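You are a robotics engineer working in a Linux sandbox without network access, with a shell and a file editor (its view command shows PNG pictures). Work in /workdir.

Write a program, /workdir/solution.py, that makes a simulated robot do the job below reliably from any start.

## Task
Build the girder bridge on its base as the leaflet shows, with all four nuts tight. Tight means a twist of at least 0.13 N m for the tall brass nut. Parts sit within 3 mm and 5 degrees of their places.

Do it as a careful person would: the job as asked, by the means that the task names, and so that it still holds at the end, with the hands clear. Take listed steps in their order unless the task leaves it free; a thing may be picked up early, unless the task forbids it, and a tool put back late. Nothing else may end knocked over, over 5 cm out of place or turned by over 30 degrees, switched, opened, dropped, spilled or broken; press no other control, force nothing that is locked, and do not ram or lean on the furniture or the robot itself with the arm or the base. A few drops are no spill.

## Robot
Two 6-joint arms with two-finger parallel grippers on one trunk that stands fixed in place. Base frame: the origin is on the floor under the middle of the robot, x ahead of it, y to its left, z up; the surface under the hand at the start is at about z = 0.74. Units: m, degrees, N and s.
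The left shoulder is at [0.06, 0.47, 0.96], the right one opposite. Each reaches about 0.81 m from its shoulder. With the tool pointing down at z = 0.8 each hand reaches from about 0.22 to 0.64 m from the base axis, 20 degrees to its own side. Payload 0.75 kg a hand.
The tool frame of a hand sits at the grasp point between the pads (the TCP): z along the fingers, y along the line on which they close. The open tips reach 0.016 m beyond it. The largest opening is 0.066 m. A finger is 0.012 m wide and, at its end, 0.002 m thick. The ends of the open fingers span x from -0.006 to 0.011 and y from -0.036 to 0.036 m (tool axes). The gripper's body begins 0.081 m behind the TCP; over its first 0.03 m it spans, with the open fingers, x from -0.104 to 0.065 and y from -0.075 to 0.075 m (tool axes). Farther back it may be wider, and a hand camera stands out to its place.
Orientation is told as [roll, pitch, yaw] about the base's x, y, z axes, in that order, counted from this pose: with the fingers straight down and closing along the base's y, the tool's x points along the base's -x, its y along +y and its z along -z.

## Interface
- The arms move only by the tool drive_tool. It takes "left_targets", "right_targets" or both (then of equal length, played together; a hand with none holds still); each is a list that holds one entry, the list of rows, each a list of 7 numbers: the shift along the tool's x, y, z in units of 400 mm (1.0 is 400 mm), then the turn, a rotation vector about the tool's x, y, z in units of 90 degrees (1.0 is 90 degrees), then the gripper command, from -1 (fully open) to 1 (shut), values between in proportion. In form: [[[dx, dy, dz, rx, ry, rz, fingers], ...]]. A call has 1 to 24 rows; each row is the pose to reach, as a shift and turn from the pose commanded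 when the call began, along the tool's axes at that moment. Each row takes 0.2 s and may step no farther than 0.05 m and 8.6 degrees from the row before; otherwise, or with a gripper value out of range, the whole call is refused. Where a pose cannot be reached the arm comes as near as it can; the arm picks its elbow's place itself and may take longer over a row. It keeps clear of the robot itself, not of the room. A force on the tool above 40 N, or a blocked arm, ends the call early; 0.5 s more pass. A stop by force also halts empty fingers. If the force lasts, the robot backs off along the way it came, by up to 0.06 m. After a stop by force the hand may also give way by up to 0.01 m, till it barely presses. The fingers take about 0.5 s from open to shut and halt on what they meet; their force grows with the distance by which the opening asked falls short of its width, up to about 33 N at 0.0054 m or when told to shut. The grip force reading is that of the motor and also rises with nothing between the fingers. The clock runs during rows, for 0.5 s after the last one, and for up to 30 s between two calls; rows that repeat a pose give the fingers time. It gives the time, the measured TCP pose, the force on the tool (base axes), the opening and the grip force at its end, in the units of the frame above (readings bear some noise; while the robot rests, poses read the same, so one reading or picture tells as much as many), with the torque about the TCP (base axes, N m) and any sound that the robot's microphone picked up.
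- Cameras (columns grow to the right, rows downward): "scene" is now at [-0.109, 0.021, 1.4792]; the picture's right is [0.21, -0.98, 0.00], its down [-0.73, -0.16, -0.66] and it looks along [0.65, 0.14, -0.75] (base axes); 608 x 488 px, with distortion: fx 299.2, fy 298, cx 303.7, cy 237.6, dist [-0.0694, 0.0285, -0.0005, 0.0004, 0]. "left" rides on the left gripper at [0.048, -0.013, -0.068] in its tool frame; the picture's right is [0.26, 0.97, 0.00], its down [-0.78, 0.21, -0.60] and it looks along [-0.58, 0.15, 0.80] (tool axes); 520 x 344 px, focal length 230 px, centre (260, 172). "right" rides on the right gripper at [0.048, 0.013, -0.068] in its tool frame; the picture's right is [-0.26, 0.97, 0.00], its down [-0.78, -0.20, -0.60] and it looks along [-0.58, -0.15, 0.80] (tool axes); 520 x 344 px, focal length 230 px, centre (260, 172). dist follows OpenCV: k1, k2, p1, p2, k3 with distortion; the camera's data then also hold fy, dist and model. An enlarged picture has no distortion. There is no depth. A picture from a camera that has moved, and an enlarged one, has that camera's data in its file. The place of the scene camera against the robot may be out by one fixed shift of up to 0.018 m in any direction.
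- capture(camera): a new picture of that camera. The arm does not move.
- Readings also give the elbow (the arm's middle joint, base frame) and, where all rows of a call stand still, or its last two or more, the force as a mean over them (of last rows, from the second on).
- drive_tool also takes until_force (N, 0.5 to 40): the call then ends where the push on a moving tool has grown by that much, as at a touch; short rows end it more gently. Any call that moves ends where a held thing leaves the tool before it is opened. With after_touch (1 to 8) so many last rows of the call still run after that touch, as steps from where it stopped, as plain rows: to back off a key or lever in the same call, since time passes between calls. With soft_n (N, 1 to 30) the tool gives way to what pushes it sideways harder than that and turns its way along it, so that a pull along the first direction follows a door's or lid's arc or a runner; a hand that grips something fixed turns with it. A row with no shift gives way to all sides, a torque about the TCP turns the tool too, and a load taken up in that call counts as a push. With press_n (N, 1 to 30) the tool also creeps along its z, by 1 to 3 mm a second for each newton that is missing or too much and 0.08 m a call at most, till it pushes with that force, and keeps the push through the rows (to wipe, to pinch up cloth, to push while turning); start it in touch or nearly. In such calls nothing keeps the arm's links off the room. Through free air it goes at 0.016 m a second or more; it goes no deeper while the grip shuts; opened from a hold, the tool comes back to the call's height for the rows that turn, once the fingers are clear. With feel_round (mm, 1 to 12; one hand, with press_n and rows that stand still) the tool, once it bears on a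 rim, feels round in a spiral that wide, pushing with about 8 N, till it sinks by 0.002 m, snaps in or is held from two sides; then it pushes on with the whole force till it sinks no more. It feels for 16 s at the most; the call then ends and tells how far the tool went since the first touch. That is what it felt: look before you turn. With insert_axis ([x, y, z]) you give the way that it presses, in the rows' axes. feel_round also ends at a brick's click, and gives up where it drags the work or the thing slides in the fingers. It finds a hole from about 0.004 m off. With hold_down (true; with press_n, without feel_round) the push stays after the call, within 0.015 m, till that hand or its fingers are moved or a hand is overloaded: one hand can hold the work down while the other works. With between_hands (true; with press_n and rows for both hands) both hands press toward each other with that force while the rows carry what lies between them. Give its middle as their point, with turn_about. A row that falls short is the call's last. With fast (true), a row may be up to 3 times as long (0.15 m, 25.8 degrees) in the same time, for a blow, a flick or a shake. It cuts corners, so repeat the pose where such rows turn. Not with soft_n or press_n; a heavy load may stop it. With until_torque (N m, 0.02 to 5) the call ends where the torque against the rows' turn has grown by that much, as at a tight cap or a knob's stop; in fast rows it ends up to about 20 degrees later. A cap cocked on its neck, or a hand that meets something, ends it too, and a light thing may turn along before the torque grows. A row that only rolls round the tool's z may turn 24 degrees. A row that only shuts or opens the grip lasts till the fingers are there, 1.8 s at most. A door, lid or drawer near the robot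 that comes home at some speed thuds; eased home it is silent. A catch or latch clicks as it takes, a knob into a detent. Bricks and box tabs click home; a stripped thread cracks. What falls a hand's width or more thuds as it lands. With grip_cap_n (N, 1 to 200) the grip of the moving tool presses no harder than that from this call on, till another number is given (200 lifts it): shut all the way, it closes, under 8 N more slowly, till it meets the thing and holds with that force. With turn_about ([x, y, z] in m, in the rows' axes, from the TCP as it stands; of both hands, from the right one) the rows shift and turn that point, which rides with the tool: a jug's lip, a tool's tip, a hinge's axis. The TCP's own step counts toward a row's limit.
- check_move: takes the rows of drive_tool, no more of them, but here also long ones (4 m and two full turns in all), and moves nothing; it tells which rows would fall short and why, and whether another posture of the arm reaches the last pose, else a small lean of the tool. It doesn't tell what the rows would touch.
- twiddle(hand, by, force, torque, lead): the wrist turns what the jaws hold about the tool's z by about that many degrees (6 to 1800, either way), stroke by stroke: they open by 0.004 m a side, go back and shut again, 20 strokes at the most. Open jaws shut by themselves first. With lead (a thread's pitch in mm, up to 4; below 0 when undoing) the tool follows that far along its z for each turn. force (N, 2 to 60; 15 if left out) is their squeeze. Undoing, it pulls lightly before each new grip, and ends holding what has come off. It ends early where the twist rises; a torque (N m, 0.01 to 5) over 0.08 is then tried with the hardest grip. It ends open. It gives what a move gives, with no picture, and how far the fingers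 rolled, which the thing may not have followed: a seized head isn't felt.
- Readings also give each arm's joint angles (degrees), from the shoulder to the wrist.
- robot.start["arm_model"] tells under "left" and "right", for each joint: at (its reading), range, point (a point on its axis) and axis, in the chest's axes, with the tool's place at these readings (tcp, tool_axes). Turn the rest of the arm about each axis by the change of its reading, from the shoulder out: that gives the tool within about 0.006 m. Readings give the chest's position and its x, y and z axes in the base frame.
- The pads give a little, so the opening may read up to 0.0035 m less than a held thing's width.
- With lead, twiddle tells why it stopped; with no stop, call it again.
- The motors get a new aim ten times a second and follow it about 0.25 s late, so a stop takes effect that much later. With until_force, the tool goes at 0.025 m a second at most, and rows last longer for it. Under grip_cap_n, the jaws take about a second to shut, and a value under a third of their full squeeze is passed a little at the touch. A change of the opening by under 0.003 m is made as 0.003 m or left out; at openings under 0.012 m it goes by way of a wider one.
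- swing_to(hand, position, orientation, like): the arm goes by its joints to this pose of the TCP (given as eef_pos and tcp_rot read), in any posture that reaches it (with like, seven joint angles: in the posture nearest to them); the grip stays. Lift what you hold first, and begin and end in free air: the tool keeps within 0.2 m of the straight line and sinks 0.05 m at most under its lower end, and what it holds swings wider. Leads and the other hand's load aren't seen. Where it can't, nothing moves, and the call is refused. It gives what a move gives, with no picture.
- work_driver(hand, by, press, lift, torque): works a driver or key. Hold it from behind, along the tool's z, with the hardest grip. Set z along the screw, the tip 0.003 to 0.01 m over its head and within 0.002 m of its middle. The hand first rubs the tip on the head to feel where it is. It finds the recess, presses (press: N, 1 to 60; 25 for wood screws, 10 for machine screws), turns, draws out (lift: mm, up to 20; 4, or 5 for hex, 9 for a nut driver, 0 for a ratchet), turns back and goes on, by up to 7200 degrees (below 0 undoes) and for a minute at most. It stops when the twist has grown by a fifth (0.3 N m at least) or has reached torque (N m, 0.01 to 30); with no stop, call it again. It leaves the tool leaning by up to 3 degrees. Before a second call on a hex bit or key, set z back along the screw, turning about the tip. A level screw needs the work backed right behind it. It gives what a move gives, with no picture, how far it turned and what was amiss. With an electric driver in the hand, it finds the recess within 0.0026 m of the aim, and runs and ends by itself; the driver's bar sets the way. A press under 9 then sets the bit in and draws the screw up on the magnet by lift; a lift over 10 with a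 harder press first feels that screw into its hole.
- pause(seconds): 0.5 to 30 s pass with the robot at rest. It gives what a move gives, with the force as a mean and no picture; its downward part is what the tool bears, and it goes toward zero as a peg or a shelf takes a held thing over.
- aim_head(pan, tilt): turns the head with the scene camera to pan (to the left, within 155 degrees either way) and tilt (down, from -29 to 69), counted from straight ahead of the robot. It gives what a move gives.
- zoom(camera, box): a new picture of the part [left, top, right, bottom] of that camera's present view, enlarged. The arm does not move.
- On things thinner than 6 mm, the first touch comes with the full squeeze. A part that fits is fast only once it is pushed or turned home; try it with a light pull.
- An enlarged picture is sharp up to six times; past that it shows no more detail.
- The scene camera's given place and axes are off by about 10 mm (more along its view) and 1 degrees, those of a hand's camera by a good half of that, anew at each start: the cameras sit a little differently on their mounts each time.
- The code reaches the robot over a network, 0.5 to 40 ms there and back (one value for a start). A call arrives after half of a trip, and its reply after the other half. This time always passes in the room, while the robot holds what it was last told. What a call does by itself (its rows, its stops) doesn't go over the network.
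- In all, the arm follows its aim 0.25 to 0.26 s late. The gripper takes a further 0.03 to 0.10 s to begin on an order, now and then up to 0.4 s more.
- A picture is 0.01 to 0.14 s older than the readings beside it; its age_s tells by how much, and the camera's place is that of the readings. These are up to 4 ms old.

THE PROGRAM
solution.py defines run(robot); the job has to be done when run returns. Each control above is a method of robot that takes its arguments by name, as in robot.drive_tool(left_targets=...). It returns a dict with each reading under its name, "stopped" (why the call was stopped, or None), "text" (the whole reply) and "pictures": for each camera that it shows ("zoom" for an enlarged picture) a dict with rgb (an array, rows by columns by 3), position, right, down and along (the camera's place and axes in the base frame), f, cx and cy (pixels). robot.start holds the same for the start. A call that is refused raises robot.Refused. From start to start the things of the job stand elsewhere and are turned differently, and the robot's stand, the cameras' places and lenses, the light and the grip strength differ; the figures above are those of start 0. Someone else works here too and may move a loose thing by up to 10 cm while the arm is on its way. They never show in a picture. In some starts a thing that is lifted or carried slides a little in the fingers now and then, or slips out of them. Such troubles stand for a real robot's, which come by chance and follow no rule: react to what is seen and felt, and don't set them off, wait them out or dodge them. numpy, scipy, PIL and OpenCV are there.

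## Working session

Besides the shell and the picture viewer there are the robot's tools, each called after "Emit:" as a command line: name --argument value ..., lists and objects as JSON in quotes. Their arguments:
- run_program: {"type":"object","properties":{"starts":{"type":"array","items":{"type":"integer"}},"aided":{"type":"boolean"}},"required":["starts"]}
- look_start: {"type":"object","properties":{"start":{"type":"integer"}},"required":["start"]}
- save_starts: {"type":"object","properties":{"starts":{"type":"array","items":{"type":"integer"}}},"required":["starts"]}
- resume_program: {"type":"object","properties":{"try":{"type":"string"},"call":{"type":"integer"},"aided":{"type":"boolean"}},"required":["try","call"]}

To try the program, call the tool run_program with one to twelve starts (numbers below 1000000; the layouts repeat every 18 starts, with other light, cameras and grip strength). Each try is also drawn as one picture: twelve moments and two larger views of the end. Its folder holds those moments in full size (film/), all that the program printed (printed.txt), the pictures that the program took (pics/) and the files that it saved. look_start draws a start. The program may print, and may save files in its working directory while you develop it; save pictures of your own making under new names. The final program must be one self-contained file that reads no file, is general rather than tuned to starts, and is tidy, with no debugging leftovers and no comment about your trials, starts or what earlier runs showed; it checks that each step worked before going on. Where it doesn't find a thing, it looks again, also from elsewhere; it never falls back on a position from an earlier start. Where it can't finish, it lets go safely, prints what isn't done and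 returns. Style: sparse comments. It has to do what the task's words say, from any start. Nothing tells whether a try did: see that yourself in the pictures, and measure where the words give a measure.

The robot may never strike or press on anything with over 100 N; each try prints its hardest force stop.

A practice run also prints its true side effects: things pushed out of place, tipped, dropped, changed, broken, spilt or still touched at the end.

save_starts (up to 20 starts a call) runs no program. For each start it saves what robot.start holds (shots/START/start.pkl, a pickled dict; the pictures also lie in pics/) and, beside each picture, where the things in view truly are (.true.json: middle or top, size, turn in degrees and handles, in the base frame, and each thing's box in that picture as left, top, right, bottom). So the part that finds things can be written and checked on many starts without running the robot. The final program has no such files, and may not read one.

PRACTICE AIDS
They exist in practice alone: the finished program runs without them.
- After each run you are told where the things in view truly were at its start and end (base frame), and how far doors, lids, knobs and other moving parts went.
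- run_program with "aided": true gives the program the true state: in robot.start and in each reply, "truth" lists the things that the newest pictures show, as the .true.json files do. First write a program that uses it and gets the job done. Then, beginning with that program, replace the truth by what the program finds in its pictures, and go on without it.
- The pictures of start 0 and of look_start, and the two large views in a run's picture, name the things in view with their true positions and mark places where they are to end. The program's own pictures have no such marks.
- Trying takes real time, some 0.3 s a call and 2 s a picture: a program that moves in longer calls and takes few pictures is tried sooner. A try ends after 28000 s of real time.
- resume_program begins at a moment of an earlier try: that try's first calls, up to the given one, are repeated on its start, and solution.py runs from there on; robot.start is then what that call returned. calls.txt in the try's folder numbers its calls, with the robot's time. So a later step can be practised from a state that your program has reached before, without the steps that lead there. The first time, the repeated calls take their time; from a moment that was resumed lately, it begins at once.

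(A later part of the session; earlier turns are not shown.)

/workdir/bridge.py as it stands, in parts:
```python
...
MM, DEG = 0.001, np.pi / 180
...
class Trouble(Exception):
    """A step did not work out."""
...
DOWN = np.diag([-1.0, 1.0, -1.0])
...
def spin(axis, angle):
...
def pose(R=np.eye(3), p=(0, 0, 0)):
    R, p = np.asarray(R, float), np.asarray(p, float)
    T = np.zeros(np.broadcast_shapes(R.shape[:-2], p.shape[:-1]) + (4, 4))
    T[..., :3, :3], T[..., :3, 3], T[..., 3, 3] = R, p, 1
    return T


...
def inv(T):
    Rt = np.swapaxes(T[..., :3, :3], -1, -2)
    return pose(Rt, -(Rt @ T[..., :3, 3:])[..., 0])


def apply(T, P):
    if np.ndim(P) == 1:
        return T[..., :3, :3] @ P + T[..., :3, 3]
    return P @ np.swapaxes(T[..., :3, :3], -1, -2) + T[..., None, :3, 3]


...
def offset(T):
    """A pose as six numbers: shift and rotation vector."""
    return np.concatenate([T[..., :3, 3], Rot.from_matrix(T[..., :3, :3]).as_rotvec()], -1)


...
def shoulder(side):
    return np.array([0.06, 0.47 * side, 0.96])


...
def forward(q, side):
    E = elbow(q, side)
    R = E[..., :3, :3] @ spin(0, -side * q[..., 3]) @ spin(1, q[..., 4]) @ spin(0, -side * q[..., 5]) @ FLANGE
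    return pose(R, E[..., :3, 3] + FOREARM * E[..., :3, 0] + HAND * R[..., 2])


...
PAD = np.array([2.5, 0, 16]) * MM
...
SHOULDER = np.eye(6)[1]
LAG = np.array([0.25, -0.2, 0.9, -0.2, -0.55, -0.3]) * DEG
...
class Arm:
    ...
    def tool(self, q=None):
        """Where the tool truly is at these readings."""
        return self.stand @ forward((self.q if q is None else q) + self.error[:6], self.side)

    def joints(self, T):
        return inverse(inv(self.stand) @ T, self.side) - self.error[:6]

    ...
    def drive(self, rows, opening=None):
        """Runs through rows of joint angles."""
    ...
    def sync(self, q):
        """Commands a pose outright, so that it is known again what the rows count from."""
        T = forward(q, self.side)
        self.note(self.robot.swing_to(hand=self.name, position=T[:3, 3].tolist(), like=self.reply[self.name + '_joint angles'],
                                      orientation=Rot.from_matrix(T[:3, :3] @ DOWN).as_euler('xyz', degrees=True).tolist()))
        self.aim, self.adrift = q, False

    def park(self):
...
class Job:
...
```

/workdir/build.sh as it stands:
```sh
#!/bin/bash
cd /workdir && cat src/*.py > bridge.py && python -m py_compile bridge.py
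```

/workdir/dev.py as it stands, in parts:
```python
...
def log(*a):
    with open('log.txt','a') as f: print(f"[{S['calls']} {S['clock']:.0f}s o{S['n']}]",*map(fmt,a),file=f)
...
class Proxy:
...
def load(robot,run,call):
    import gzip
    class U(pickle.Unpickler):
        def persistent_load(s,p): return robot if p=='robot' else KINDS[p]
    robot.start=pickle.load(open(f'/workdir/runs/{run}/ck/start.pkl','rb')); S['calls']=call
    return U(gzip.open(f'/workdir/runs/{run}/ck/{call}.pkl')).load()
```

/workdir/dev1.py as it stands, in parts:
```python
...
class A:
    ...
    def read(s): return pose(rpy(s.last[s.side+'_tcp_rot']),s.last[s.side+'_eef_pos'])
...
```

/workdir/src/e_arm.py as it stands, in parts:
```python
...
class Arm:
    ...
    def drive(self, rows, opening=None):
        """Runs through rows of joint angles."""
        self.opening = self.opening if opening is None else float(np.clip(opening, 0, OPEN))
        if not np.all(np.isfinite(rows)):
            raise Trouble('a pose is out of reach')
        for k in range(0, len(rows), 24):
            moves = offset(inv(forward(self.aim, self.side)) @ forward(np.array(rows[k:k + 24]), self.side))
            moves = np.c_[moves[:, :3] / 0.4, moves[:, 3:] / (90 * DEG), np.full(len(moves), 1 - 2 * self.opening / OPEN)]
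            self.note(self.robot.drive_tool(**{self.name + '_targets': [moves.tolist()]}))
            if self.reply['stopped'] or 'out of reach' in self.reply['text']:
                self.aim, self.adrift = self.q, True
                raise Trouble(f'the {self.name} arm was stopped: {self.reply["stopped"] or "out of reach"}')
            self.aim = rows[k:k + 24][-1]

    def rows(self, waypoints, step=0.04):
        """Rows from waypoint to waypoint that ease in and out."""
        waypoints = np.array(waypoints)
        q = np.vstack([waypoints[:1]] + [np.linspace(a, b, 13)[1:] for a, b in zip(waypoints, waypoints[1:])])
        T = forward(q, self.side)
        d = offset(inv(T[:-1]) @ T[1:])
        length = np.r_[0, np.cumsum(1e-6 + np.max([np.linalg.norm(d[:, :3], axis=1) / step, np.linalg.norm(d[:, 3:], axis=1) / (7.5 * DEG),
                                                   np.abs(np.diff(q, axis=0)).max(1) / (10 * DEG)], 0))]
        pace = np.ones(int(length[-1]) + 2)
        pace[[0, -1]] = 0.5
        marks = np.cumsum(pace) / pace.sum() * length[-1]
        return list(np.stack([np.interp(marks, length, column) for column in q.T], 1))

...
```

```bash
cd /workdir; cat > t21.py <<'E'
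import sys
from dev import *
q0,REC=pickle.load(open(sys.argv[1],'rb'))
def jac(q):
    T=forward(q,1); J=[]
    for j in range(6):
        U=forward(q+np.eye(6)[j]*1e-5,1); J.append(np.r_[U[:3,3]-T[:3,3],Rot.from_matrix(U[:3,:3]@T[:3,:3].T).as_rotvec()]/1e-5)
    return np.array(J)
I=lambda a:' '.join('%4d'%v for v in np.round(a))
print(q0/DEG)
for tag,c,a,q,F,M in REC:
    print('%-6s'%tag,'cmd',I((a-q0)/DEG*100),'| q',I((q-q0)/DEG*100),'| tau',I(jac(q)@np.r_[F,M]*100))
E
python t21.py runs/015_start0/log.pkl
```

```text
[40.1 40.4 50.1  0.  79.5 -0.1]
sync   cmd    0    0    0    0    0    0 | q    9   48  104   -7   29   51 | tau   -4  107  336    4  285   10
stroke cmd    0    0    0    0    0    0 | q  -29   55    7   -5   18   32 | tau    5 -213 -156   -3  -38    4
stroke cmd    0    0    0    0    0    0 | q  -10   68    4  -25   38   34 | tau  -56 -167 -148  -20  -56    9
stroke cmd    0    0    0    0    0    0 | q  -34   67   44    7  -11   15 | tau    9 -165 -162   -2  -72    5
stroke cmd    0    0    0    0    0    0 | q  -33   82    7   -3   22   18 | tau   -9 -177 -180   -9  -84    2
stroke cmd    0    0    0    0    0    0 | q  -34   82   12   -1   16    7 | tau    4 -150 -142    1  -59   11
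dip    cmd    0  200    0    0    0    0 | q  -29  236  110    0  -26    2 | tau  -25   92  246    1  195   10
still  cmd    0  200    0    0    0    0 | q  -29  236  110    0  -26    2 | tau  -35   74  242   -5  200    6
back   cmd    0    0    0    0    0    0 | q  -25  223   96   -1    1    6 | tau    4  241  114    9  -16    9
stroke cmd    0    0    0    0    0    0 | q  -24  175   19  -27    6   51 | tau  -14  -61 -246   -8 -210    7
stroke cmd    0    0    0    0    0    0 | q  -24  162   49  -37    0   53 | tau    3  -93 -323   -2 -271    6
stroke cmd    0    0    0    0    0    0 | q  -23  159   15  -14   27   30 | tau  -53  -90 -246  -19 -198    7
dip    cmd    0  200    0    0    0    0 | q  -22  242   61   -3   -3   19 | tau  -24  -69   73    2  114    8
still  cmd    0  200    0    0    0    0 | q  -23  242   61   -2  -13   18 | tau  -49  -80   33   -6   80   10
back   cmd    0    0    0    0    0    0 | q  -22  199   71  -13    9   21 | tau  -55   91 -125  -13 -169   10
stroke cmd    0    0    0    0    0    0 | q  -22  177   87  -25  -33   33 | tau   -1  -78 -359   -2 -314    8
stroke cmd    0    0    0    0    0    0 | q  -20  156    0  -24   34   25 | tau   -7 -125 -262   -4 -194    5
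stroke cmd    0    0    0    0    0    0 | q  -24  149   56  -26   -4   41 | tau  -19 -121 -291   -7 -224    7
dip    cmd    0  200    0    0    0    0 | q  -27  202  107   -3  -38   24 | tau  -57 -119  -43  -10   20   11
still  cmd    0  200    0    0    0    0 | q  -27  202  107   -3  -38   24 | tau  -23 -141  -40    5   34    9
back   cmd    0    0    0    0    0    0 | q  -25  213   69   -2   39   15 | tau   23  150    3   20  -70   13
stroke cmd    0    0    0    0    0    0 | q  -38  173    9   -1   17    3 | tau  -35  -74 -312  -12 -271    8
stroke cmd    0    0    0    0    0    0 | q  -27  174   53  -14    3   26 | tau  -20 -106 -344   -5 -286    8
stroke cmd    0    0    0    0    0    0 | q  -18  164  -22   -3   48   23 | tau  -72 -124 -258  -16 -191   10
down   cmd    0   24  340    0 -363    0 | q  -22  141  325   -3 -316   19 | tau  -26 -129 -181    3 -107   11
up     cmd    0   16 -411    0  395    0 | q  -19  195 -281   -2  396   12 | tau    6  200  100   13  -11   10
stroke cmd    0    0    0    0    0    0 | q  -33  159    9  -13   32   20 | tau  -18   68  -16   -9  -52    8
stroke cmd    0    0    0    0    0    0 | q  -24  156   -9  -23   42   20 | tau  -11  -93 -241   -6 -189   10
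stroke cmd    0    0    0    0    0    0 | q  -28  156  -11  -25   45   36 | tau   10  -90 -239    3 -190    9
down   cmd    0   24  340    0 -363    0 | q  -25  129  341  -26 -320   41 | tau  -52 -143 -175  -19  -93    7
up     cmd    0   16 -411    0  395    0 | q  -20  188 -317  -24  409   33 | tau  -11  231  179   -3   57    5
stroke cmd    0    0    0    0    0    0 | q  -23  156   10  -13   34   20 | tau  -10  -95 -271    6 -219    5
stroke cmd    0    0    0    0    0    0 | q  -17  161   11  -15   38   36 | tau   30 -121 -296   12 -231    7
stroke cmd    0    0    0    0    0    0 | q  -15  150   59    5   -9   34 | tau  -26 -139 -314   -6 -237    7
shut   cmd    0    0    0    0    0    0 | q  -17  149   59  -12   32   16 | tau   19  165  104    5   13    5
stroke cmd    0    0    0    0    0    0 | q  -21  152    5  -28   33   54 | tau  -54 -147 -255  -18 -176    7
stroke cmd    0    0    0    0    0    0 | q  -22  155   12  -26   22   43 | tau  -91 -145 -283  -36 -205    7
stroke cmd    0    0    0    0    0    0 | q  -22  152   66  -12    2   11 | tau  -25  -97 -305   -3 -251    4
j2     cmd    0   50    0    0    0    0 | q  -24  155   76    0  -21   -4 | tau  -34 -170 -265  -11 -171    9
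j2     cmd    0  100    0    0    0    0 | q  -22  149   98    0  -27   -1 | tau   18  -46  -17   -4    6   -9
j2     cmd    0  150    0    0    0    0 | q  -20  175  101  -10  -26    3 | tau  -70  -45   45  -22   69  -12
j2     cmd    0  200    0    0    0    0 | q  -16  231   79  -21  -20    9 | tau   -6  -57   36   -1   69  -10
j2     cmd    0  150    0    0    0    0 | q  -18  223   88  -21    0    6 | tau  -31  -58  -92  -14  -56   -5
j2     cmd    0  100    0    0    0    0 | q  -17  225   91  -21    4    7 | tau  -70  157  135  -31   49   -5
j2     cmd    0   50    0    0    0    0 | q  -18  227   78  -11   14    5 | tau   -2   12 -187   -6 -189   -3
j2     cmd    0    0    0    0    0    0 | q  -16  169   94  -11  -23    7 | tau  -49  -56 -347  -15 -315   -4
j2     cmd    0  -50    0    0    0    0 | q  -15  148   87  -21  -25   10 | tau  -11  -11 -249    0 -239   -8
j2     cmd    0 -100    0    0    0    0 | q  -16  116   71  -21   13    9 | tau    8   49 -219   -1 -242   -2
j2     cmd    0 -150    0    0    0    0 | q  -16   73   53  -11   34    6 | tau  -19   31 -161  -10 -173   -6
j2     cmd    0 -200    0    0    0    0 | q  -14   12   50    9   27    5 | tau  -43  170   13  -20  -80   -2
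j2     cmd    0 -150    0    0    0    0 | q  -19    0  100   10  -31    0 | tau  -40  -43 -255  -14 -234   -6
j2     cmd    0 -100    0    0    0    0 | q  -18    2   95   10  -27    1 | tau    4    5  -21   -3  -23    1
j2     cmd    0  -50    0    0    0    0 | q  -15    2   94  -21  -26    9 | tau  -31 -114  -95  -12  -34   -6
j2     cmd    0    0    0    0    0    0 | q   -9   46   88  -32   -4   18 | tau  -63  104  290  -19  231  -10
j3     cmd    0    0   50    0    0    0 | q  -10   48  102  -32  -20   16 | tau  -21 -111 -109  -17  -47   -8
j3     cmd    0    0  100    0    0    0 | q  -13   35  161  -11  -16   10 | tau   -2 -190 -154   -4  -49   -2
j3     cmd    0    0  150    0    0    0 | q  -12   40  186   10   -6   -3 | tau  -26 -107  -95   -9  -42    9
j3     cmd    0    0  200    0    0    0 | q  -11   33  263   10  -17   -2 | tau    6 -128  -97    0  -25    0
j3     cmd    0    0  150    0    0    0 | q   -8   53  256  -21    1    6 | tau   17   80  204    8  162   -4
j3     cmd    0    0  100    0    0    0 | q  -11   74  158  -21   38    4 | tau  -30   83  275  -15  231   -4
j3     cmd    0    0   50    0    0    0 | q   -9   72  130  -21   38    5 | tau  -43   50  203  -21  179   -2
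j3     cmd    0    0    0    0    0    0 | q  -11   76  125   10   -1   -2 | tau   33   84  180    2  141   -1
j3     cmd    0    0  -50    0    0    0 | q   -9   80  103    0  -13    2 | tau   29  201  302    8  201    1
j3     cmd    0    0 -100    0    0    0 | q   -9   84   11    0    5    2 | tau   40  121  246   13  185    0
j3     cmd    0    0 -150    0    0    0 | q   -9   84   -5    0   -9    2 | tau   11  176  260    6  177   -1
j3     cmd    0    0 -200    0    0    0 | q   -9   93  -77    0   15    2 | tau   26  101  116   10   70   -3
j3     cmd    0    0 -150    0    0    0 | q   -6   85  -48   -1  -48    5 | tau  -70  -66 -197  -31 -170   -1
j3     cmd    0    0 -100    0    0    0 | q  -10   84   -5   10  -29   -2 | tau   47   41    2   18  -22   -1
j3     cmd    0    0  -50    0    0    0 | q  -10   87    2    0    2    1 | tau    5 -120 -198   -8 -143   -3
j3     cmd    0    0    0    0    0    0 | q   -7   71  103   -1  -34    4 | tau    5 -172 -239   -5 -147   -2
j5     cmd    0    0    0    0   50    0 | q   -8   76  103  -11   -9    5 | tau   -3 -106 -218   -9 -167   -3
j5     cmd    0    0    0    0  100    0 | q  -10   83   92  -21  105    4 | tau   -7  117  219    1  156   -4
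j5     cmd    0    0    0    0  150    0 | q  -11   84   72  -10  184    1 | tau   -5  103  243  -12  191   -3
j5     cmd    0    0    0    0  200    0 | q  -11   83   73  -10  214    1 | tau  -43   84  241  -22  194    0
j5     cmd    0    0    0    0  150    0 | q   -9   94   15  -11  220    3 | tau    2   37  170   -6  158   -4
j5     cmd    0    0    0    0  100    0 | q  -10   82   50  -11  118    3 | tau  -13 -125 -167  -10  -97   -2
j5     cmd    0    0    0    0   50    0 | q   -9   90   46  -11   95    3 | tau   -4  -32  101   -7  125   -5
j5     cmd    0    0    0    0    0    0 | q  -10   83  112  -10  -44    2 | tau   -3 -140 -236    1 -157    0
j5     cmd    0    0    0    0  -50    0 | q   -9   95   72  -11   -8    4 | tau  -23  190  337  -10  237   -4
j5     cmd    0    0    0    0 -100    0 | q  -10   92   76  -10  -87    3 | tau  -29  -68  -55   -7  -15    2
j5     cmd    0    0    0    0 -150    0 | q   -9   86  123  -10 -199    4 | tau   18  -48 -111    8  -87   -1
j5     cmd    0    0    0    0 -200    0 | q   -9   86   97  -11 -174    4 | tau  -25  189  347   -7  245   -4
j5     cmd    0    0    0    0 -150    0 | q  -10   92   71  -10 -163    3 | tau   29  -49  -49   11  -18   -2
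j5     cmd    0    0    0    0 -100    0 | q  -11   88   79    0 -127    0 | tau  -46  -22   14  -25   21   -8
j5     cmd    0    0    0    0  -50    0 | q  -10   85   97    0 -102    1 | tau  -18  -56 -144  -14 -119    0
j5     cmd    0    0    0    0    0    0 | q   -9   93   82  -11    5    4 | tau  -35   77  168   -9  125   -5
j1     cmd   50    0    0    0    0    0 | q   27   82  102  -10   -4    0 | tau   14   45   91   -4   72   -5
j1     cmd  100    0    0    0    0    0 | q   84   82  106  -10   -8   -4 | tau  -22   96  177  -14  125   -5
j1     cmd  150    0    0    0    0    0 | q  133   91   90   -9   -1   -4 | tau  -51  113  226  -24  168   -8
j1     cmd  200    0    0    0    0    0 | q  180   83  103   -9   -6   -8 | tau   -4   23   22   -6   19   -8
j1     cmd  150    0    0    0    0    0 | q  182   78  112   -9  -20   -5 | tau   37  -40  -82   12  -54   -6
j1     cmd  100    0    0    0    0    0 | q  128   80  110  -10  -30    1 | tau  -20  -54  -89   -8  -55   -5
j1     cmd   50    0    0    0    0    0 | q   70   85   98   -9  -24   -7 | tau  -49   10   47  -17   45    4
j1     cmd    0    0    0    0    0    0 | q   27   89   92   -8  -21  -11 | tau   -6   -6   27   -3   35    6
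j1     cmd  -50    0    0    0    0    0 | q  -24   91   87   -8  -19  -11 | tau  -41  -48  -78  -22  -48    2
j1     cmd -100    0    0    0    0    0 | q  -79   88   92   -9  -30   -6 | tau   27   26   65    7   46  -10
j1     cmd -150    0    0    0    0    0 | q -126  103   19  -18   58  -12 | tau  -37  122  319  -12  253   -4
j1     cmd -200    0    0    0    0    0 | q -170   93   37  -19   19   -5 | tau   67  -39  -46   22  -21    7
j1     cmd -150    0    0    0    0    0 | q -173   93   37   -8   19  -11 | tau  -44   60  115  -23   81  -10
j1     cmd -100    0    0    0    0    0 | q -112   85   51  -29   13   -6 | tau  -60   45  145  -21  118  -10
j1     cmd  -50    0    0    0    0    0 | q  -83   86   55    9   10    6 | tau  -28  -13   97  -15  104    0
j1     cmd    0    0    0    0    0    0 | q  -24   93   39  -10   38   -2 | tau   39   85  234   13  189    4
sync   cmd    0    0    0    0    0    0 | q  -24   93   39  -10   38   -2 | tau  -40   69  224   -3  185   11
stroke cmd    0    0    0    0    0    0 | q  -29   94  -26  -15   63   33 | tau  -26 -187 -163  -10  -62    8
stroke cmd    0    0    0    0    0    0 | q  -18   89   34   -5   17   33 | tau  -18 -174 -226    2 -133    8
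stroke cmd    0    0    0    0    0    0 | q  -34   95    0   -4   46   27 | tau   26 -109 -157    4  -96    0
```

```bash
cd /workdir
cat > solution.py <<'E'
import sys; sys.path.insert(0,'/workdir')
from dev import *
np.set_printoptions(precision=2,suppress=True,linewidth=200)
def run(robot):
    job=Job(Proxy(robot)); L,R=job.arms
    R.park(); rng=np.random.default_rng(0)
    for T in (pose(spin(2,-0.7)@spin(1,-5*DEG)@DOWN,(0.48,0.1,0.9)),pose(spin(2,-0.6)@spin(1,-35*DEG)@DOWN,(0.6,0.1,0.9)),pose(DOWN,(0.35,0.25,0.84))):
        q=L.joints(T); L.sync(q); log('posture',np.round(q/DEG).tolist())
        out=(T[:3,3]-shoulder(1))*(1,1,0); out/=np.linalg.norm(out); ac=np.cross((0,0,1),out)
        def at(h,a=0,s=0): return L.joints(pose(spin(2,a*3*DEG)@T[:3,:3],T[:3,3]+a*8*MM*ac+(0,0,h*MM)))+SHOULDER*s*DEG
        V={'edge':[at(12,1,-2.5),at(12,1,-2.5),at(12,.5,-1.5),at(12,0,-.6),at(12)]+[at(h) for h in (10,8,6,4,2,0)],
           'centre':[at(12,1,-2.2),at(12,1,-2.2),at(12,.5,-.6),at(12,0,.7),at(12,0,.7)]+[at(h) for h in (10,8,6,4,2,0)],
           'quick':[at(12,1,-2.2),at(12,1,-2.2),at(12,.3,0),at(12,0,.7)]+[at(h) for h in (8,4,0)]}
        for name,way in V.items():
            E=[];D=[];J=[]
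            for k in range(8):
                L.drive([at(0,0,(1.5,-1.5)[k%2])]*2+way)
                e=lambda h:np.array([out,ac,(0,0,1)])@(apply(L.tool(),PAD)-apply(T,PAD)+(0,0,h*MM))*1e3
                E.append(e(0)); J.append((L.q-L.aim)/DEG)
                L.drive([at(h) for h in ((-4,-8,-12) if name=='quick' else (-2,-4,-6,-8,-10,-12))]); D.append(e(12)-E[-1])
            E,D,J=map(np.array,(E,D,J))
            log(name,'m',E.mean(0),'sd',E.std(0),'desc m',D.mean(0),'sd',D.std(0),'J',J.mean(0).round(2).tolist(),J.std(0).round(2).tolist())
E
```

```text
(no output)
```

Emit:
run_program --starts '[0,3]'

```text
start 0: the program crashed; ended at 3 s after 3 calls; force stops 0; side effects: none; picture: runs/016_start0/film.png
truly, at the start (base frame, m): bridge base middle [0.528, -0.025, 0.798], turned -90.0 degrees; cream pier middle [0.651, 0.213, 0.758], turned 172.0 degrees; cream pier middle [0.695, 0.276, 0.758], turned -94.0 degrees; cream pier middle [0.559, 0.312, 0.758], turned -140.0 degrees; cream pier middle [0.624, 0.13, 0.758], turned 175.0 degrees; green cross girder middle [0.527, 0.168, 0.75], turned 3.0 degrees; green cross girder middle [0.368, 0.154, 0.75], turned -14.0 degrees; blue bridge deck middle [0.413, -0.025, 0.746], turned -90.0 degrees; red side truss middle [0.352, -0.072, 0.77], turned 83.0 degrees; red side truss middle [0.284, 0.038, 0.77], turned 91.0 degrees; yellow top tie middle [0.3, 0.303, 0.746], turned -102.0 degrees; yellow top tie middle [0.406, 0.326, 0.746], turned -105.0 degrees; yellow top tie middle [0.744, 0.364, 0.746], turned 18.0 degrees; yellow top tie middle [0.351, 0.269, 0.746], turned -88.0 degrees; tall brass nut middle [0.476, -0.239, 0.745], turned 135.0 degrees; tall brass nut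 middle [0.542, -0.232, 0.745], turned -141.0 degrees
truly, at the end (base frame, m): bridge base middle [0.528, -0.025, 0.798], turned -90.0 degrees; cream pier middle [0.651, 0.213, 0.758], turned 172.0 degrees; cream pier middle [0.695, 0.276, 0.758], turned -94.0 degrees; cream pier middle [0.559, 0.312, 0.758], turned -140.0 degrees; cream pier middle [0.624, 0.13, 0.758], turned 175.0 degrees; green cross girder middle [0.527, 0.168, 0.75], turned 3.0 degrees; green cross girder middle [0.368, 0.154, 0.75], turned -14.0 degrees; blue bridge deck middle [0.413, -0.025, 0.746], turned -90.0 degrees; red side truss middle [0.352, -0.072, 0.77], turned 83.0 degrees; red side truss middle [0.284, 0.038, 0.77], turned 91.0 degrees; yellow top tie middle [0.3, 0.303, 0.746], turned -102.0 degrees; yellow top tie middle [0.406, 0.326, 0.746], turned -105.0 degrees; yellow top tie middle [0.744, 0.364, 0.746], turned 18.0 degrees; yellow top tie middle [0.351, 0.269, 0.746], turned -88.0 degrees; tall brass nut middle [0.476, -0.239, 0.745], turned 135.0 degrees; tall brass nut middle [0.542, -0.232, 0.745], turned -141.0 degrees
Traceback (most recent call last):
  File "solution.py", line 17, in run
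    L.drive([at(0,0,(1.5,-1.5)[k%2])]*2+way)
    ~~~~~~~^^^^^^^^^^^^^^^^^^^^^^^^^^^^^^^^^
  File "/workdir/bridge.py", line 793, in drive
    self.note(self.robot.drive_tool(**{self.name + '_targets': [moves.tolist()]}))
              ~~~~~~~~~~~~~~~~~~~~~^^^^^^^^^^^^^^^^^^^^^^^^^^^^^^^^^^^^^^^^^^^^^^
  File "/workdir/dev.py", line 24, in g
    r=f(**k); S['calls']+=1; S['clock']=r.get('clock',S['clock']); S['last']=r
Refused: row 3 steps farther than a row can; nothing moved

start 3: the program crashed; ended at 3 s after 3 calls; force stops 0; side effects: none; picture: runs/016_start3/film.png
truly, at the start (base frame, m): bridge base middle [0.519, -0.295, 0.798], turned -88.0 degrees; cream pier middle [0.312, 0.099, 0.758], turned -18.0 degrees; cream pier middle [0.515, 0.086, 0.758], turned -169.0 degrees; cream pier middle [0.685, 0.135, 0.758], turned 159.0 degrees; cream pier middle [0.536, -0.043, 0.758], turned -101.0 degrees; green cross girder middle [0.565, -0.099, 0.75], turned -173.0 degrees; green cross girder middle [0.604, 0.057, 0.75], turned -3.0 degrees; blue bridge deck middle [0.413, -0.275, 0.746], turned -90.0 degrees; red side truss middle [0.356, -0.275, 0.77], turned -87.0 degrees; red side truss middle [0.318, -0.253, 0.77], turned -91.0 degrees; yellow top tie middle [0.307, -0.062, 0.746], turned -89.0 degrees; yellow top tie middle [0.41, -0.094, 0.746], turned -159.0 degrees; yellow top tie middle [0.395, 0.098, 0.746], turned -13.0 degrees; yellow top tie middle [0.433, -0.002, 0.746], turned -83.0 degrees; tall brass nut middle [0.6, -0.535, 0.745], turned -149.0 degrees; tall brass nut middle [0.633, -0.364, 0.745], turned 18.0 degrees
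truly, at the end (base frame, m): bridge base middle [0.519, -0.295, 0.798], turned -88.0 degrees; cream pier middle [0.312, 0.099, 0.758], turned -18.0 degrees; cream pier middle [0.515, 0.086, 0.758], turned -169.0 degrees; cream pier middle [0.685, 0.135, 0.758], turned 159.0 degrees; cream pier middle [0.536, -0.043, 0.758], turned -101.0 degrees; green cross girder middle [0.565, -0.099, 0.75], turned -173.0 degrees; green cross girder middle [0.604, 0.057, 0.75], turned -3.0 degrees; blue bridge deck middle [0.413, -0.275, 0.746], turned -90.0 degrees; red side truss middle [0.356, -0.275, 0.77], turned -87.0 degrees; red side truss middle [0.318, -0.253, 0.77], turned -91.0 degrees; yellow top tie middle [0.307, -0.062, 0.746], turned -89.0 degrees; yellow top tie middle [0.41, -0.094, 0.746], turned -159.0 degrees; yellow top tie middle [0.395, 0.098, 0.746], turned -13.0 degrees; yellow top tie middle [0.433, -0.002, 0.746], turned -83.0 degrees; tall brass nut middle [0.6, -0.535, 0.745], turned -149.0 degrees; tall brass nut middle [0.633, -0.364, 0.745], turned 18.0 degrees
Traceback (most recent call last):
  File "solution.py", line 17, in run
    L.drive([at(0,0,(1.5,-1.5)[k%2])]*2+way)
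    ~~~~~~~^^^^^^^^^^^^^^^^^^^^^^^^^^^^^^^^^
  File "/workdir/bridge.py", line 793, in drive
    self.note(self.robot.drive_tool(**{self.name + '_targets': [moves.tolist()]}))
              ~~~~~~~~~~~~~~~~~~~~~^^^^^^^^^^^^^^^^^^^^^^^^^^^^^^^^^^^^^^^^^^^^^^
  File "/workdir/dev.py", line 24, in g
    r=f(**k); S['calls']+=1; S['clock']=r.get('clock',S['clock']); S['last']=r
Refused: row 3 steps farther than a row can; nothing moved
```

```bash
cd /workdir; cat runs/016_start*/log.txt | cut -c13-
```

```text
sture [41.0, 42.0, 56.0, -0.0, 77.0, 1.0]
sture [41.0, 42.0, 56.0, -0.0, 77.0, 1.0]
```

```bash
cd /workdir; python - <<'E'
p='src/e_arm.py'; s=open(p).read()
s=s.replace("""            raise Trouble('a pose is out of reach')
        for k in range(0, len(rows), 24):
""","""            raise Trouble('a pose is out of reach')
        way = np.array([self.aim, *rows])
        rows = [q for a, b, n in zip(way, way[1:], self.steps(way, 0.047)) for q in np.linspace(a, b, int(0.95 * n) + 2)[1:]]
        for k in range(0, len(rows), 24):
""")
s=s.replace("""    def rows(self, waypoints, step=0.04):
""","""    def steps(self, q, step):
        \"\"\"How many rows it takes from each posture to the next.\"\"\"
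        T = forward(q, self.side)
        d = offset(inv(T[:-1]) @ T[1:])
        return np.max([np.linalg.norm(d[:, :3], axis=1) / step, np.linalg.norm(d[:, 3:], axis=1) / (7.5 * DEG), np.abs(np.diff(q, axis=0)).max(1) / (10 * DEG)], 0)

    def rows(self, waypoints, step=0.04):
""")
s=s.replace("""        T = forward(q, self.side)
        d = offset(inv(T[:-1]) @ T[1:])
        length = np.r_[0, np.cumsum(1e-6 + np.max([np.linalg.norm(d[:, :3], axis=1) / step, np.linalg.norm(d[:, 3:], axis=1) / (7.5 * DEG),
                                                   np.abs(np.diff(q, axis=0)).max(1) / (10 * DEG)], 0))]
""","""        length = np.r_[0, np.cumsum(1e-6 + self.steps(q, step))]
""")
open(p,'w').write(s)
E
./build.sh
```

```text
(no output)
```

Emit:
run_program --starts '[0,3]'

```text
start 0: the program ran to its end; ended at 324 s after 148 calls; force stops 0; side effects: none; picture: runs/017_start0/film.png
truly, at the start (base frame, m): bridge base middle [0.528, -0.025, 0.798], turned -90.0 degrees; cream pier middle [0.651, 0.213, 0.758], turned 172.0 degrees; cream pier middle [0.695, 0.276, 0.758], turned -94.0 degrees; cream pier middle [0.559, 0.312, 0.758], turned -140.0 degrees; cream pier middle [0.624, 0.13, 0.758], turned 175.0 degrees; green cross girder middle [0.527, 0.168, 0.75], turned 3.0 degrees; green cross girder middle [0.368, 0.154, 0.75], turned -14.0 degrees; blue bridge deck middle [0.413, -0.025, 0.746], turned -90.0 degrees; red side truss middle [0.352, -0.072, 0.77], turned 83.0 degrees; red side truss middle [0.284, 0.038, 0.77], turned 91.0 degrees; yellow top tie middle [0.3, 0.303, 0.746], turned -102.0 degrees; yellow top tie middle [0.406, 0.326, 0.746], turned -105.0 degrees; yellow top tie middle [0.744, 0.364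, 0.746], turned 18.0 degrees; yellow top tie middle [0.351, 0.269, 0.746], turned -88.0 degrees; tall brass nut middle [0.476, -0.239, 0.745], turned 135.0 degrees; tall brass nut middle [0.542, -0.232, 0.745], turned -141.0 degrees
truly, at the end (base frame, m): bridge base middle [0.528, -0.025, 0.798], turned -90.0 degrees; cream pier middle [0.651, 0.213, 0.758], turned 172.0 degrees; cream pier middle [0.695, 0.276, 0.758], turned -94.0 degrees; cream pier middle [0.559, 0.312, 0.758], turned -140.0 degrees; cream pier middle [0.624, 0.13, 0.758], turned 175.0 degrees; green cross girder middle [0.527, 0.168, 0.75], turned 3.0 degrees; green cross girder middle [0.368, 0.154, 0.75], turned -14.0 degrees; blue bridge deck middle [0.413, -0.025, 0.746], turned -90.0 degrees; red side truss middle [0.352, -0.072, 0.77], turned 83.0 degrees; red side truss middle [0.284, 0.038, 0.77], turned 91.0 degrees; yellow top tie middle [0.3, 0.303, 0.746], turned -102.0 degrees; yellow top tie middle [0.406, 0.326, 0.746], turned -105.0 degrees; yellow top tie middle [0.744, 0.364, 0.746], turned 18.0 degrees; yellow top tie middle [0.351, 0.269, 0.746], turned -88.0 degrees; tall brass nut middle [0.476, -0.239, 0.745], turned 135.0 degrees; tall brass nut middle [0.542, -0.232, 0.745], turned -141.0 degrees

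start 3: the program ran to its end; ended at 325 s after 148 calls; force stops 0; side effects: none; picture: runs/017_start3/film.png
truly, at the start (base frame, m): bridge base middle [0.519, -0.295, 0.798], turned -88.0 degrees; cream pier middle [0.312, 0.099, 0.758], turned -18.0 degrees; cream pier middle [0.515, 0.086, 0.758], turned -169.0 degrees; cream pier middle [0.685, 0.135, 0.758], turned 159.0 degrees; cream pier middle [0.536, -0.043, 0.758], turned -101.0 degrees; green cross girder middle [0.565, -0.099, 0.75], turned -173.0 degrees; green cross girder middle [0.604, 0.057, 0.75], turned -3.0 degrees; blue bridge deck middle [0.413, -0.275, 0.746], turned -90.0 degrees; red side truss middle [0.356, -0.275, 0.77], turned -87.0 degrees; red side truss middle [0.318, -0.253, 0.77], turned -91.0 degrees; yellow top tie middle [0.307, -0.062, 0.746], turned -89.0 degrees; yellow top tie middle [0.41, -0.094, 0.746], turned -159.0 degrees; yellow top tie middle [0.395, 0.098, 0.746], turned -13.0 degrees; yellow top tie middle [0.433, -0.002, 0.746], turned -83.0 degrees; tall brass nut middle [0.6, -0.535, 0.745], turned -149.0 degrees; tall brass nut middle [0.633, -0.364, 0.745], turned 18.0 degrees
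truly, at the end (base frame, m): bridge base middle [0.519, -0.295, 0.798], turned -88.0 degrees; cream pier middle [0.312, 0.099, 0.758], turned -18.0 degrees; cream pier middle [0.515, 0.086, 0.758], turned -169.0 degrees; cream pier middle [0.685, 0.135, 0.758], turned 159.0 degrees; cream pier middle [0.536, -0.043, 0.758], turned -101.0 degrees; green cross girder middle [0.565, -0.099, 0.75], turned -173.0 degrees; green cross girder middle [0.604, 0.057, 0.75], turned -3.0 degrees; blue bridge deck middle [0.413, -0.275, 0.746], turned -90.0 degrees; red side truss middle [0.356, -0.275, 0.77], turned -87.0 degrees; red side truss middle [0.318, -0.253, 0.77], turned -91.0 degrees; yellow top tie middle [0.307, -0.062, 0.746], turned -89.0 degrees; yellow top tie middle [0.41, -0.094, 0.746], turned -159.0 degrees; yellow top tie middle [0.395, 0.098, 0.746], turned -13.0 degrees; yellow top tie middle [0.433, -0.002, 0.746], turned -83.0 degrees; tall brass nut middle [0.6, -0.535, 0.745], turned -149.0 degrees; tall brass nut middle [0.633, -0.364, 0.745], turned 18.0 degrees
```

```bash
cd /workdir; cat runs/017_start*/log.txt | cut -d']' -f2-
```

```text
 posture [41.0, 42.0, 56.0, -0.0, 77.0, 1.0]
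 edge m [-2.12  2.66 -6.14] sd [0.35 0.28 0.46] desc m [-0.23  0.14 -0.14] sd [0.48 0.18 0.85] J [-0.24, 0.55, 0.14, -0.09, 0.19, 0.16] [0.05, 0.17, 0.3, 0.07, 0.26, 0.15]
 centre m [-2.45  2.7  -8.29] sd [0.44 0.49 1.54] desc m [0.05 0.17 2.07] sd [0.49 0.19 1.57] J [-0.25, 0.83, 0.02, -0.09, 0.31, 0.19] [0.06, 0.24, 0.3, 0.09, 0.24, 0.12]
 quick m [-1.99  2.91 -6.92] sd [0.65 0.41 1.08] desc m [-0.03  0.04  0.97] sd [0.64 0.11 1.07] J [-0.27, 0.65, 0.1, -0.07, 0.16, 0.21] [0.04, 0.15, 0.36, 0.07, 0.27, 0.06]
 posture [34.0, 43.0, 61.0, -0.0, 41.0, 0.0]
 edge m [-2.61  0.55 -8.31] sd [0.35 0.37 0.4 ] desc m [-0.45  0.14 -0.44] sd [0.4  0.14 0.6 ] J [-0.05, 0.49, 0.34, 0.0, 0.14, 0.15] [0.04, 0.14, 0.3, 0.13, 0.29, 0.13]
 centre m [-2.66  1.68 -8.26] sd [0.52 0.57 0.7 ] desc m [-0.24  0.02 -0.07] sd [0.8  0.09 1.1 ] J [-0.11, 0.55, 0.16, -0.15, 0.38, 0.19] [0.04, 0.17, 0.33, 0.12, 0.31, 0.18]
 quick m [-2.94  1.48 -9.15] sd [0.71 0.59 1.09] desc m [0.09 0.09 0.43] sd [0.6  0.21 1.23] J [-0.13, 0.58, 0.24, -0.01, 0.34, 0.06] [0.02, 0.1, 0.16, 0.17, 0.25, 0.15]
 posture [37.0, 15.0, 115.0, -0.0, 50.0, 37.0]
 edge m [-2.02  1.52 -2.08] sd [0.66 0.23 0.43] desc m [ 0.37  0.04 -0.09] sd [0.58 0.2  0.7 ] J [-0.23, 0.21, 0.2, -0.02, 0.03, 0.28] [0.03, 0.06, 0.09, 0.06, 0.19, 0.09]
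 centre m [-2.46  1.02 -2.3 ] sd [0.76 0.25 0.48] desc m [0.63 0.11 0.33] sd [0.9  0.19 0.73] J [-0.15, 0.29, 0.12, -0.03, 0.23, 0.29] [0.05, 0.08, 0.12, 0.08, 0.17, 0.11]
 quick m [-2.62  1.44 -2.36] sd [0.6  0.54 0.65] desc m [ 0.82 -0.12  0.72] sd [0.94 0.26 0.72] J [-0.22, 0.34, 0.06, -0.03, 0.37, 0.14] [0.1, 0.1, 0.14, 0.14, 0.16, 0.31]
 posture [41.0, 42.0, 56.0, -0.0, 77.0, 1.0]
 edge m [-1.42  1.84 -5.51] sd [0.27 0.42 0.37] desc m [-0.09 -0.09  0.05] sd [0.35 0.24 0.39] J [-0.21, 0.59, -0.05, 0.05, 0.22, 0.14] [0.06, 0.09, 0.19, 0.09, 0.2, 0.1]
 centre m [-2.01  1.69 -8.54] sd [0.26 0.2  1.1 ] desc m [ 0.25 -0.06  3.07] sd [0.42 0.07 0.98] J [-0.17, 0.88, -0.01, -0.01, 0.22, 0.13] [0.03, 0.09, 0.18, 0.09, 0.17, 0.08]
 quick m [-2.08  1.71 -7.83] sd [0.39 0.44 1.26] desc m [0.44 0.01 2.52] sd [0.4  0.22 1.3 ] J [-0.17, 0.75, 0.09, -0.02, 0.16, 0.23] [0.04, 0.09, 0.19, 0.07, 0.15, 0.14]
 posture [34.0, 43.0, 61.0, -0.0, 41.0, 0.0]
 edge m [-2.28  0.37 -7.89] sd [0.22 1.14 0.29] desc m [-0.1   0.1  -0.27] sd [0.29 0.17 0.51] J [-0.03, 0.54, 0.16, -0.02, 0.27, 0.08] [0.06, 0.05, 0.08, 0.26, 0.1, 0.2]
 centre m [-2.67  1.73 -9.18] sd [0.38 0.31 1.01] desc m [-0.04  0.1   0.56] sd [0.57 0.14 0.9 ] J [-0.11, 0.7, -0.02, -0.2, 0.56, 0.17] [0.01, 0.06, 0.21, 0.13, 0.21, 0.14]
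 quick m [-2.54  1.42 -8.53] sd [0.3  0.32 0.58] desc m [ 0.34 -0.1   0.64] sd [0.53 0.15 0.62] J [-0.11, 0.57, 0.19, -0.04, 0.29, 0.07] [0.01, 0.12, 0.2, 0.14, 0.21, 0.15]
 posture [37.0, 15.0, 115.0, -0.0, 50.0, 37.0]
 edge m [-1.97  1.28 -2.48] sd [0.56 0.37 0.44] desc m [ 1.03 -0.03  1.12] sd [0.34 0.18 0.53] J [-0.2, 0.28, 0.19, 0.0, -0.01, 0.14] [0.06, 0.08, 0.08, 0.04, 0.14, 0.17]
 centre m [-2.88  1.54 -2.54] sd [0.86 0.22 0.49] desc m [1.91 0.01 0.85] sd [1.07 0.1  0.57] J [-0.28, 0.29, 0.19, 0.08, 0.22, 0.03] [0.04, 0.06, 0.11, 0.09, 0.14, 0.13]
 quick m [-2.47  1.29 -2.56] sd [1.07 0.21 0.56] desc m [ 1.66 -0.05  1.07] sd [1.18 0.06 0.74] J [-0.21, 0.26, 0.23, 0.01, 0.05, 0.22] [0.04, 0.06, 0.13, 0.06, 0.12, 0.15]
```

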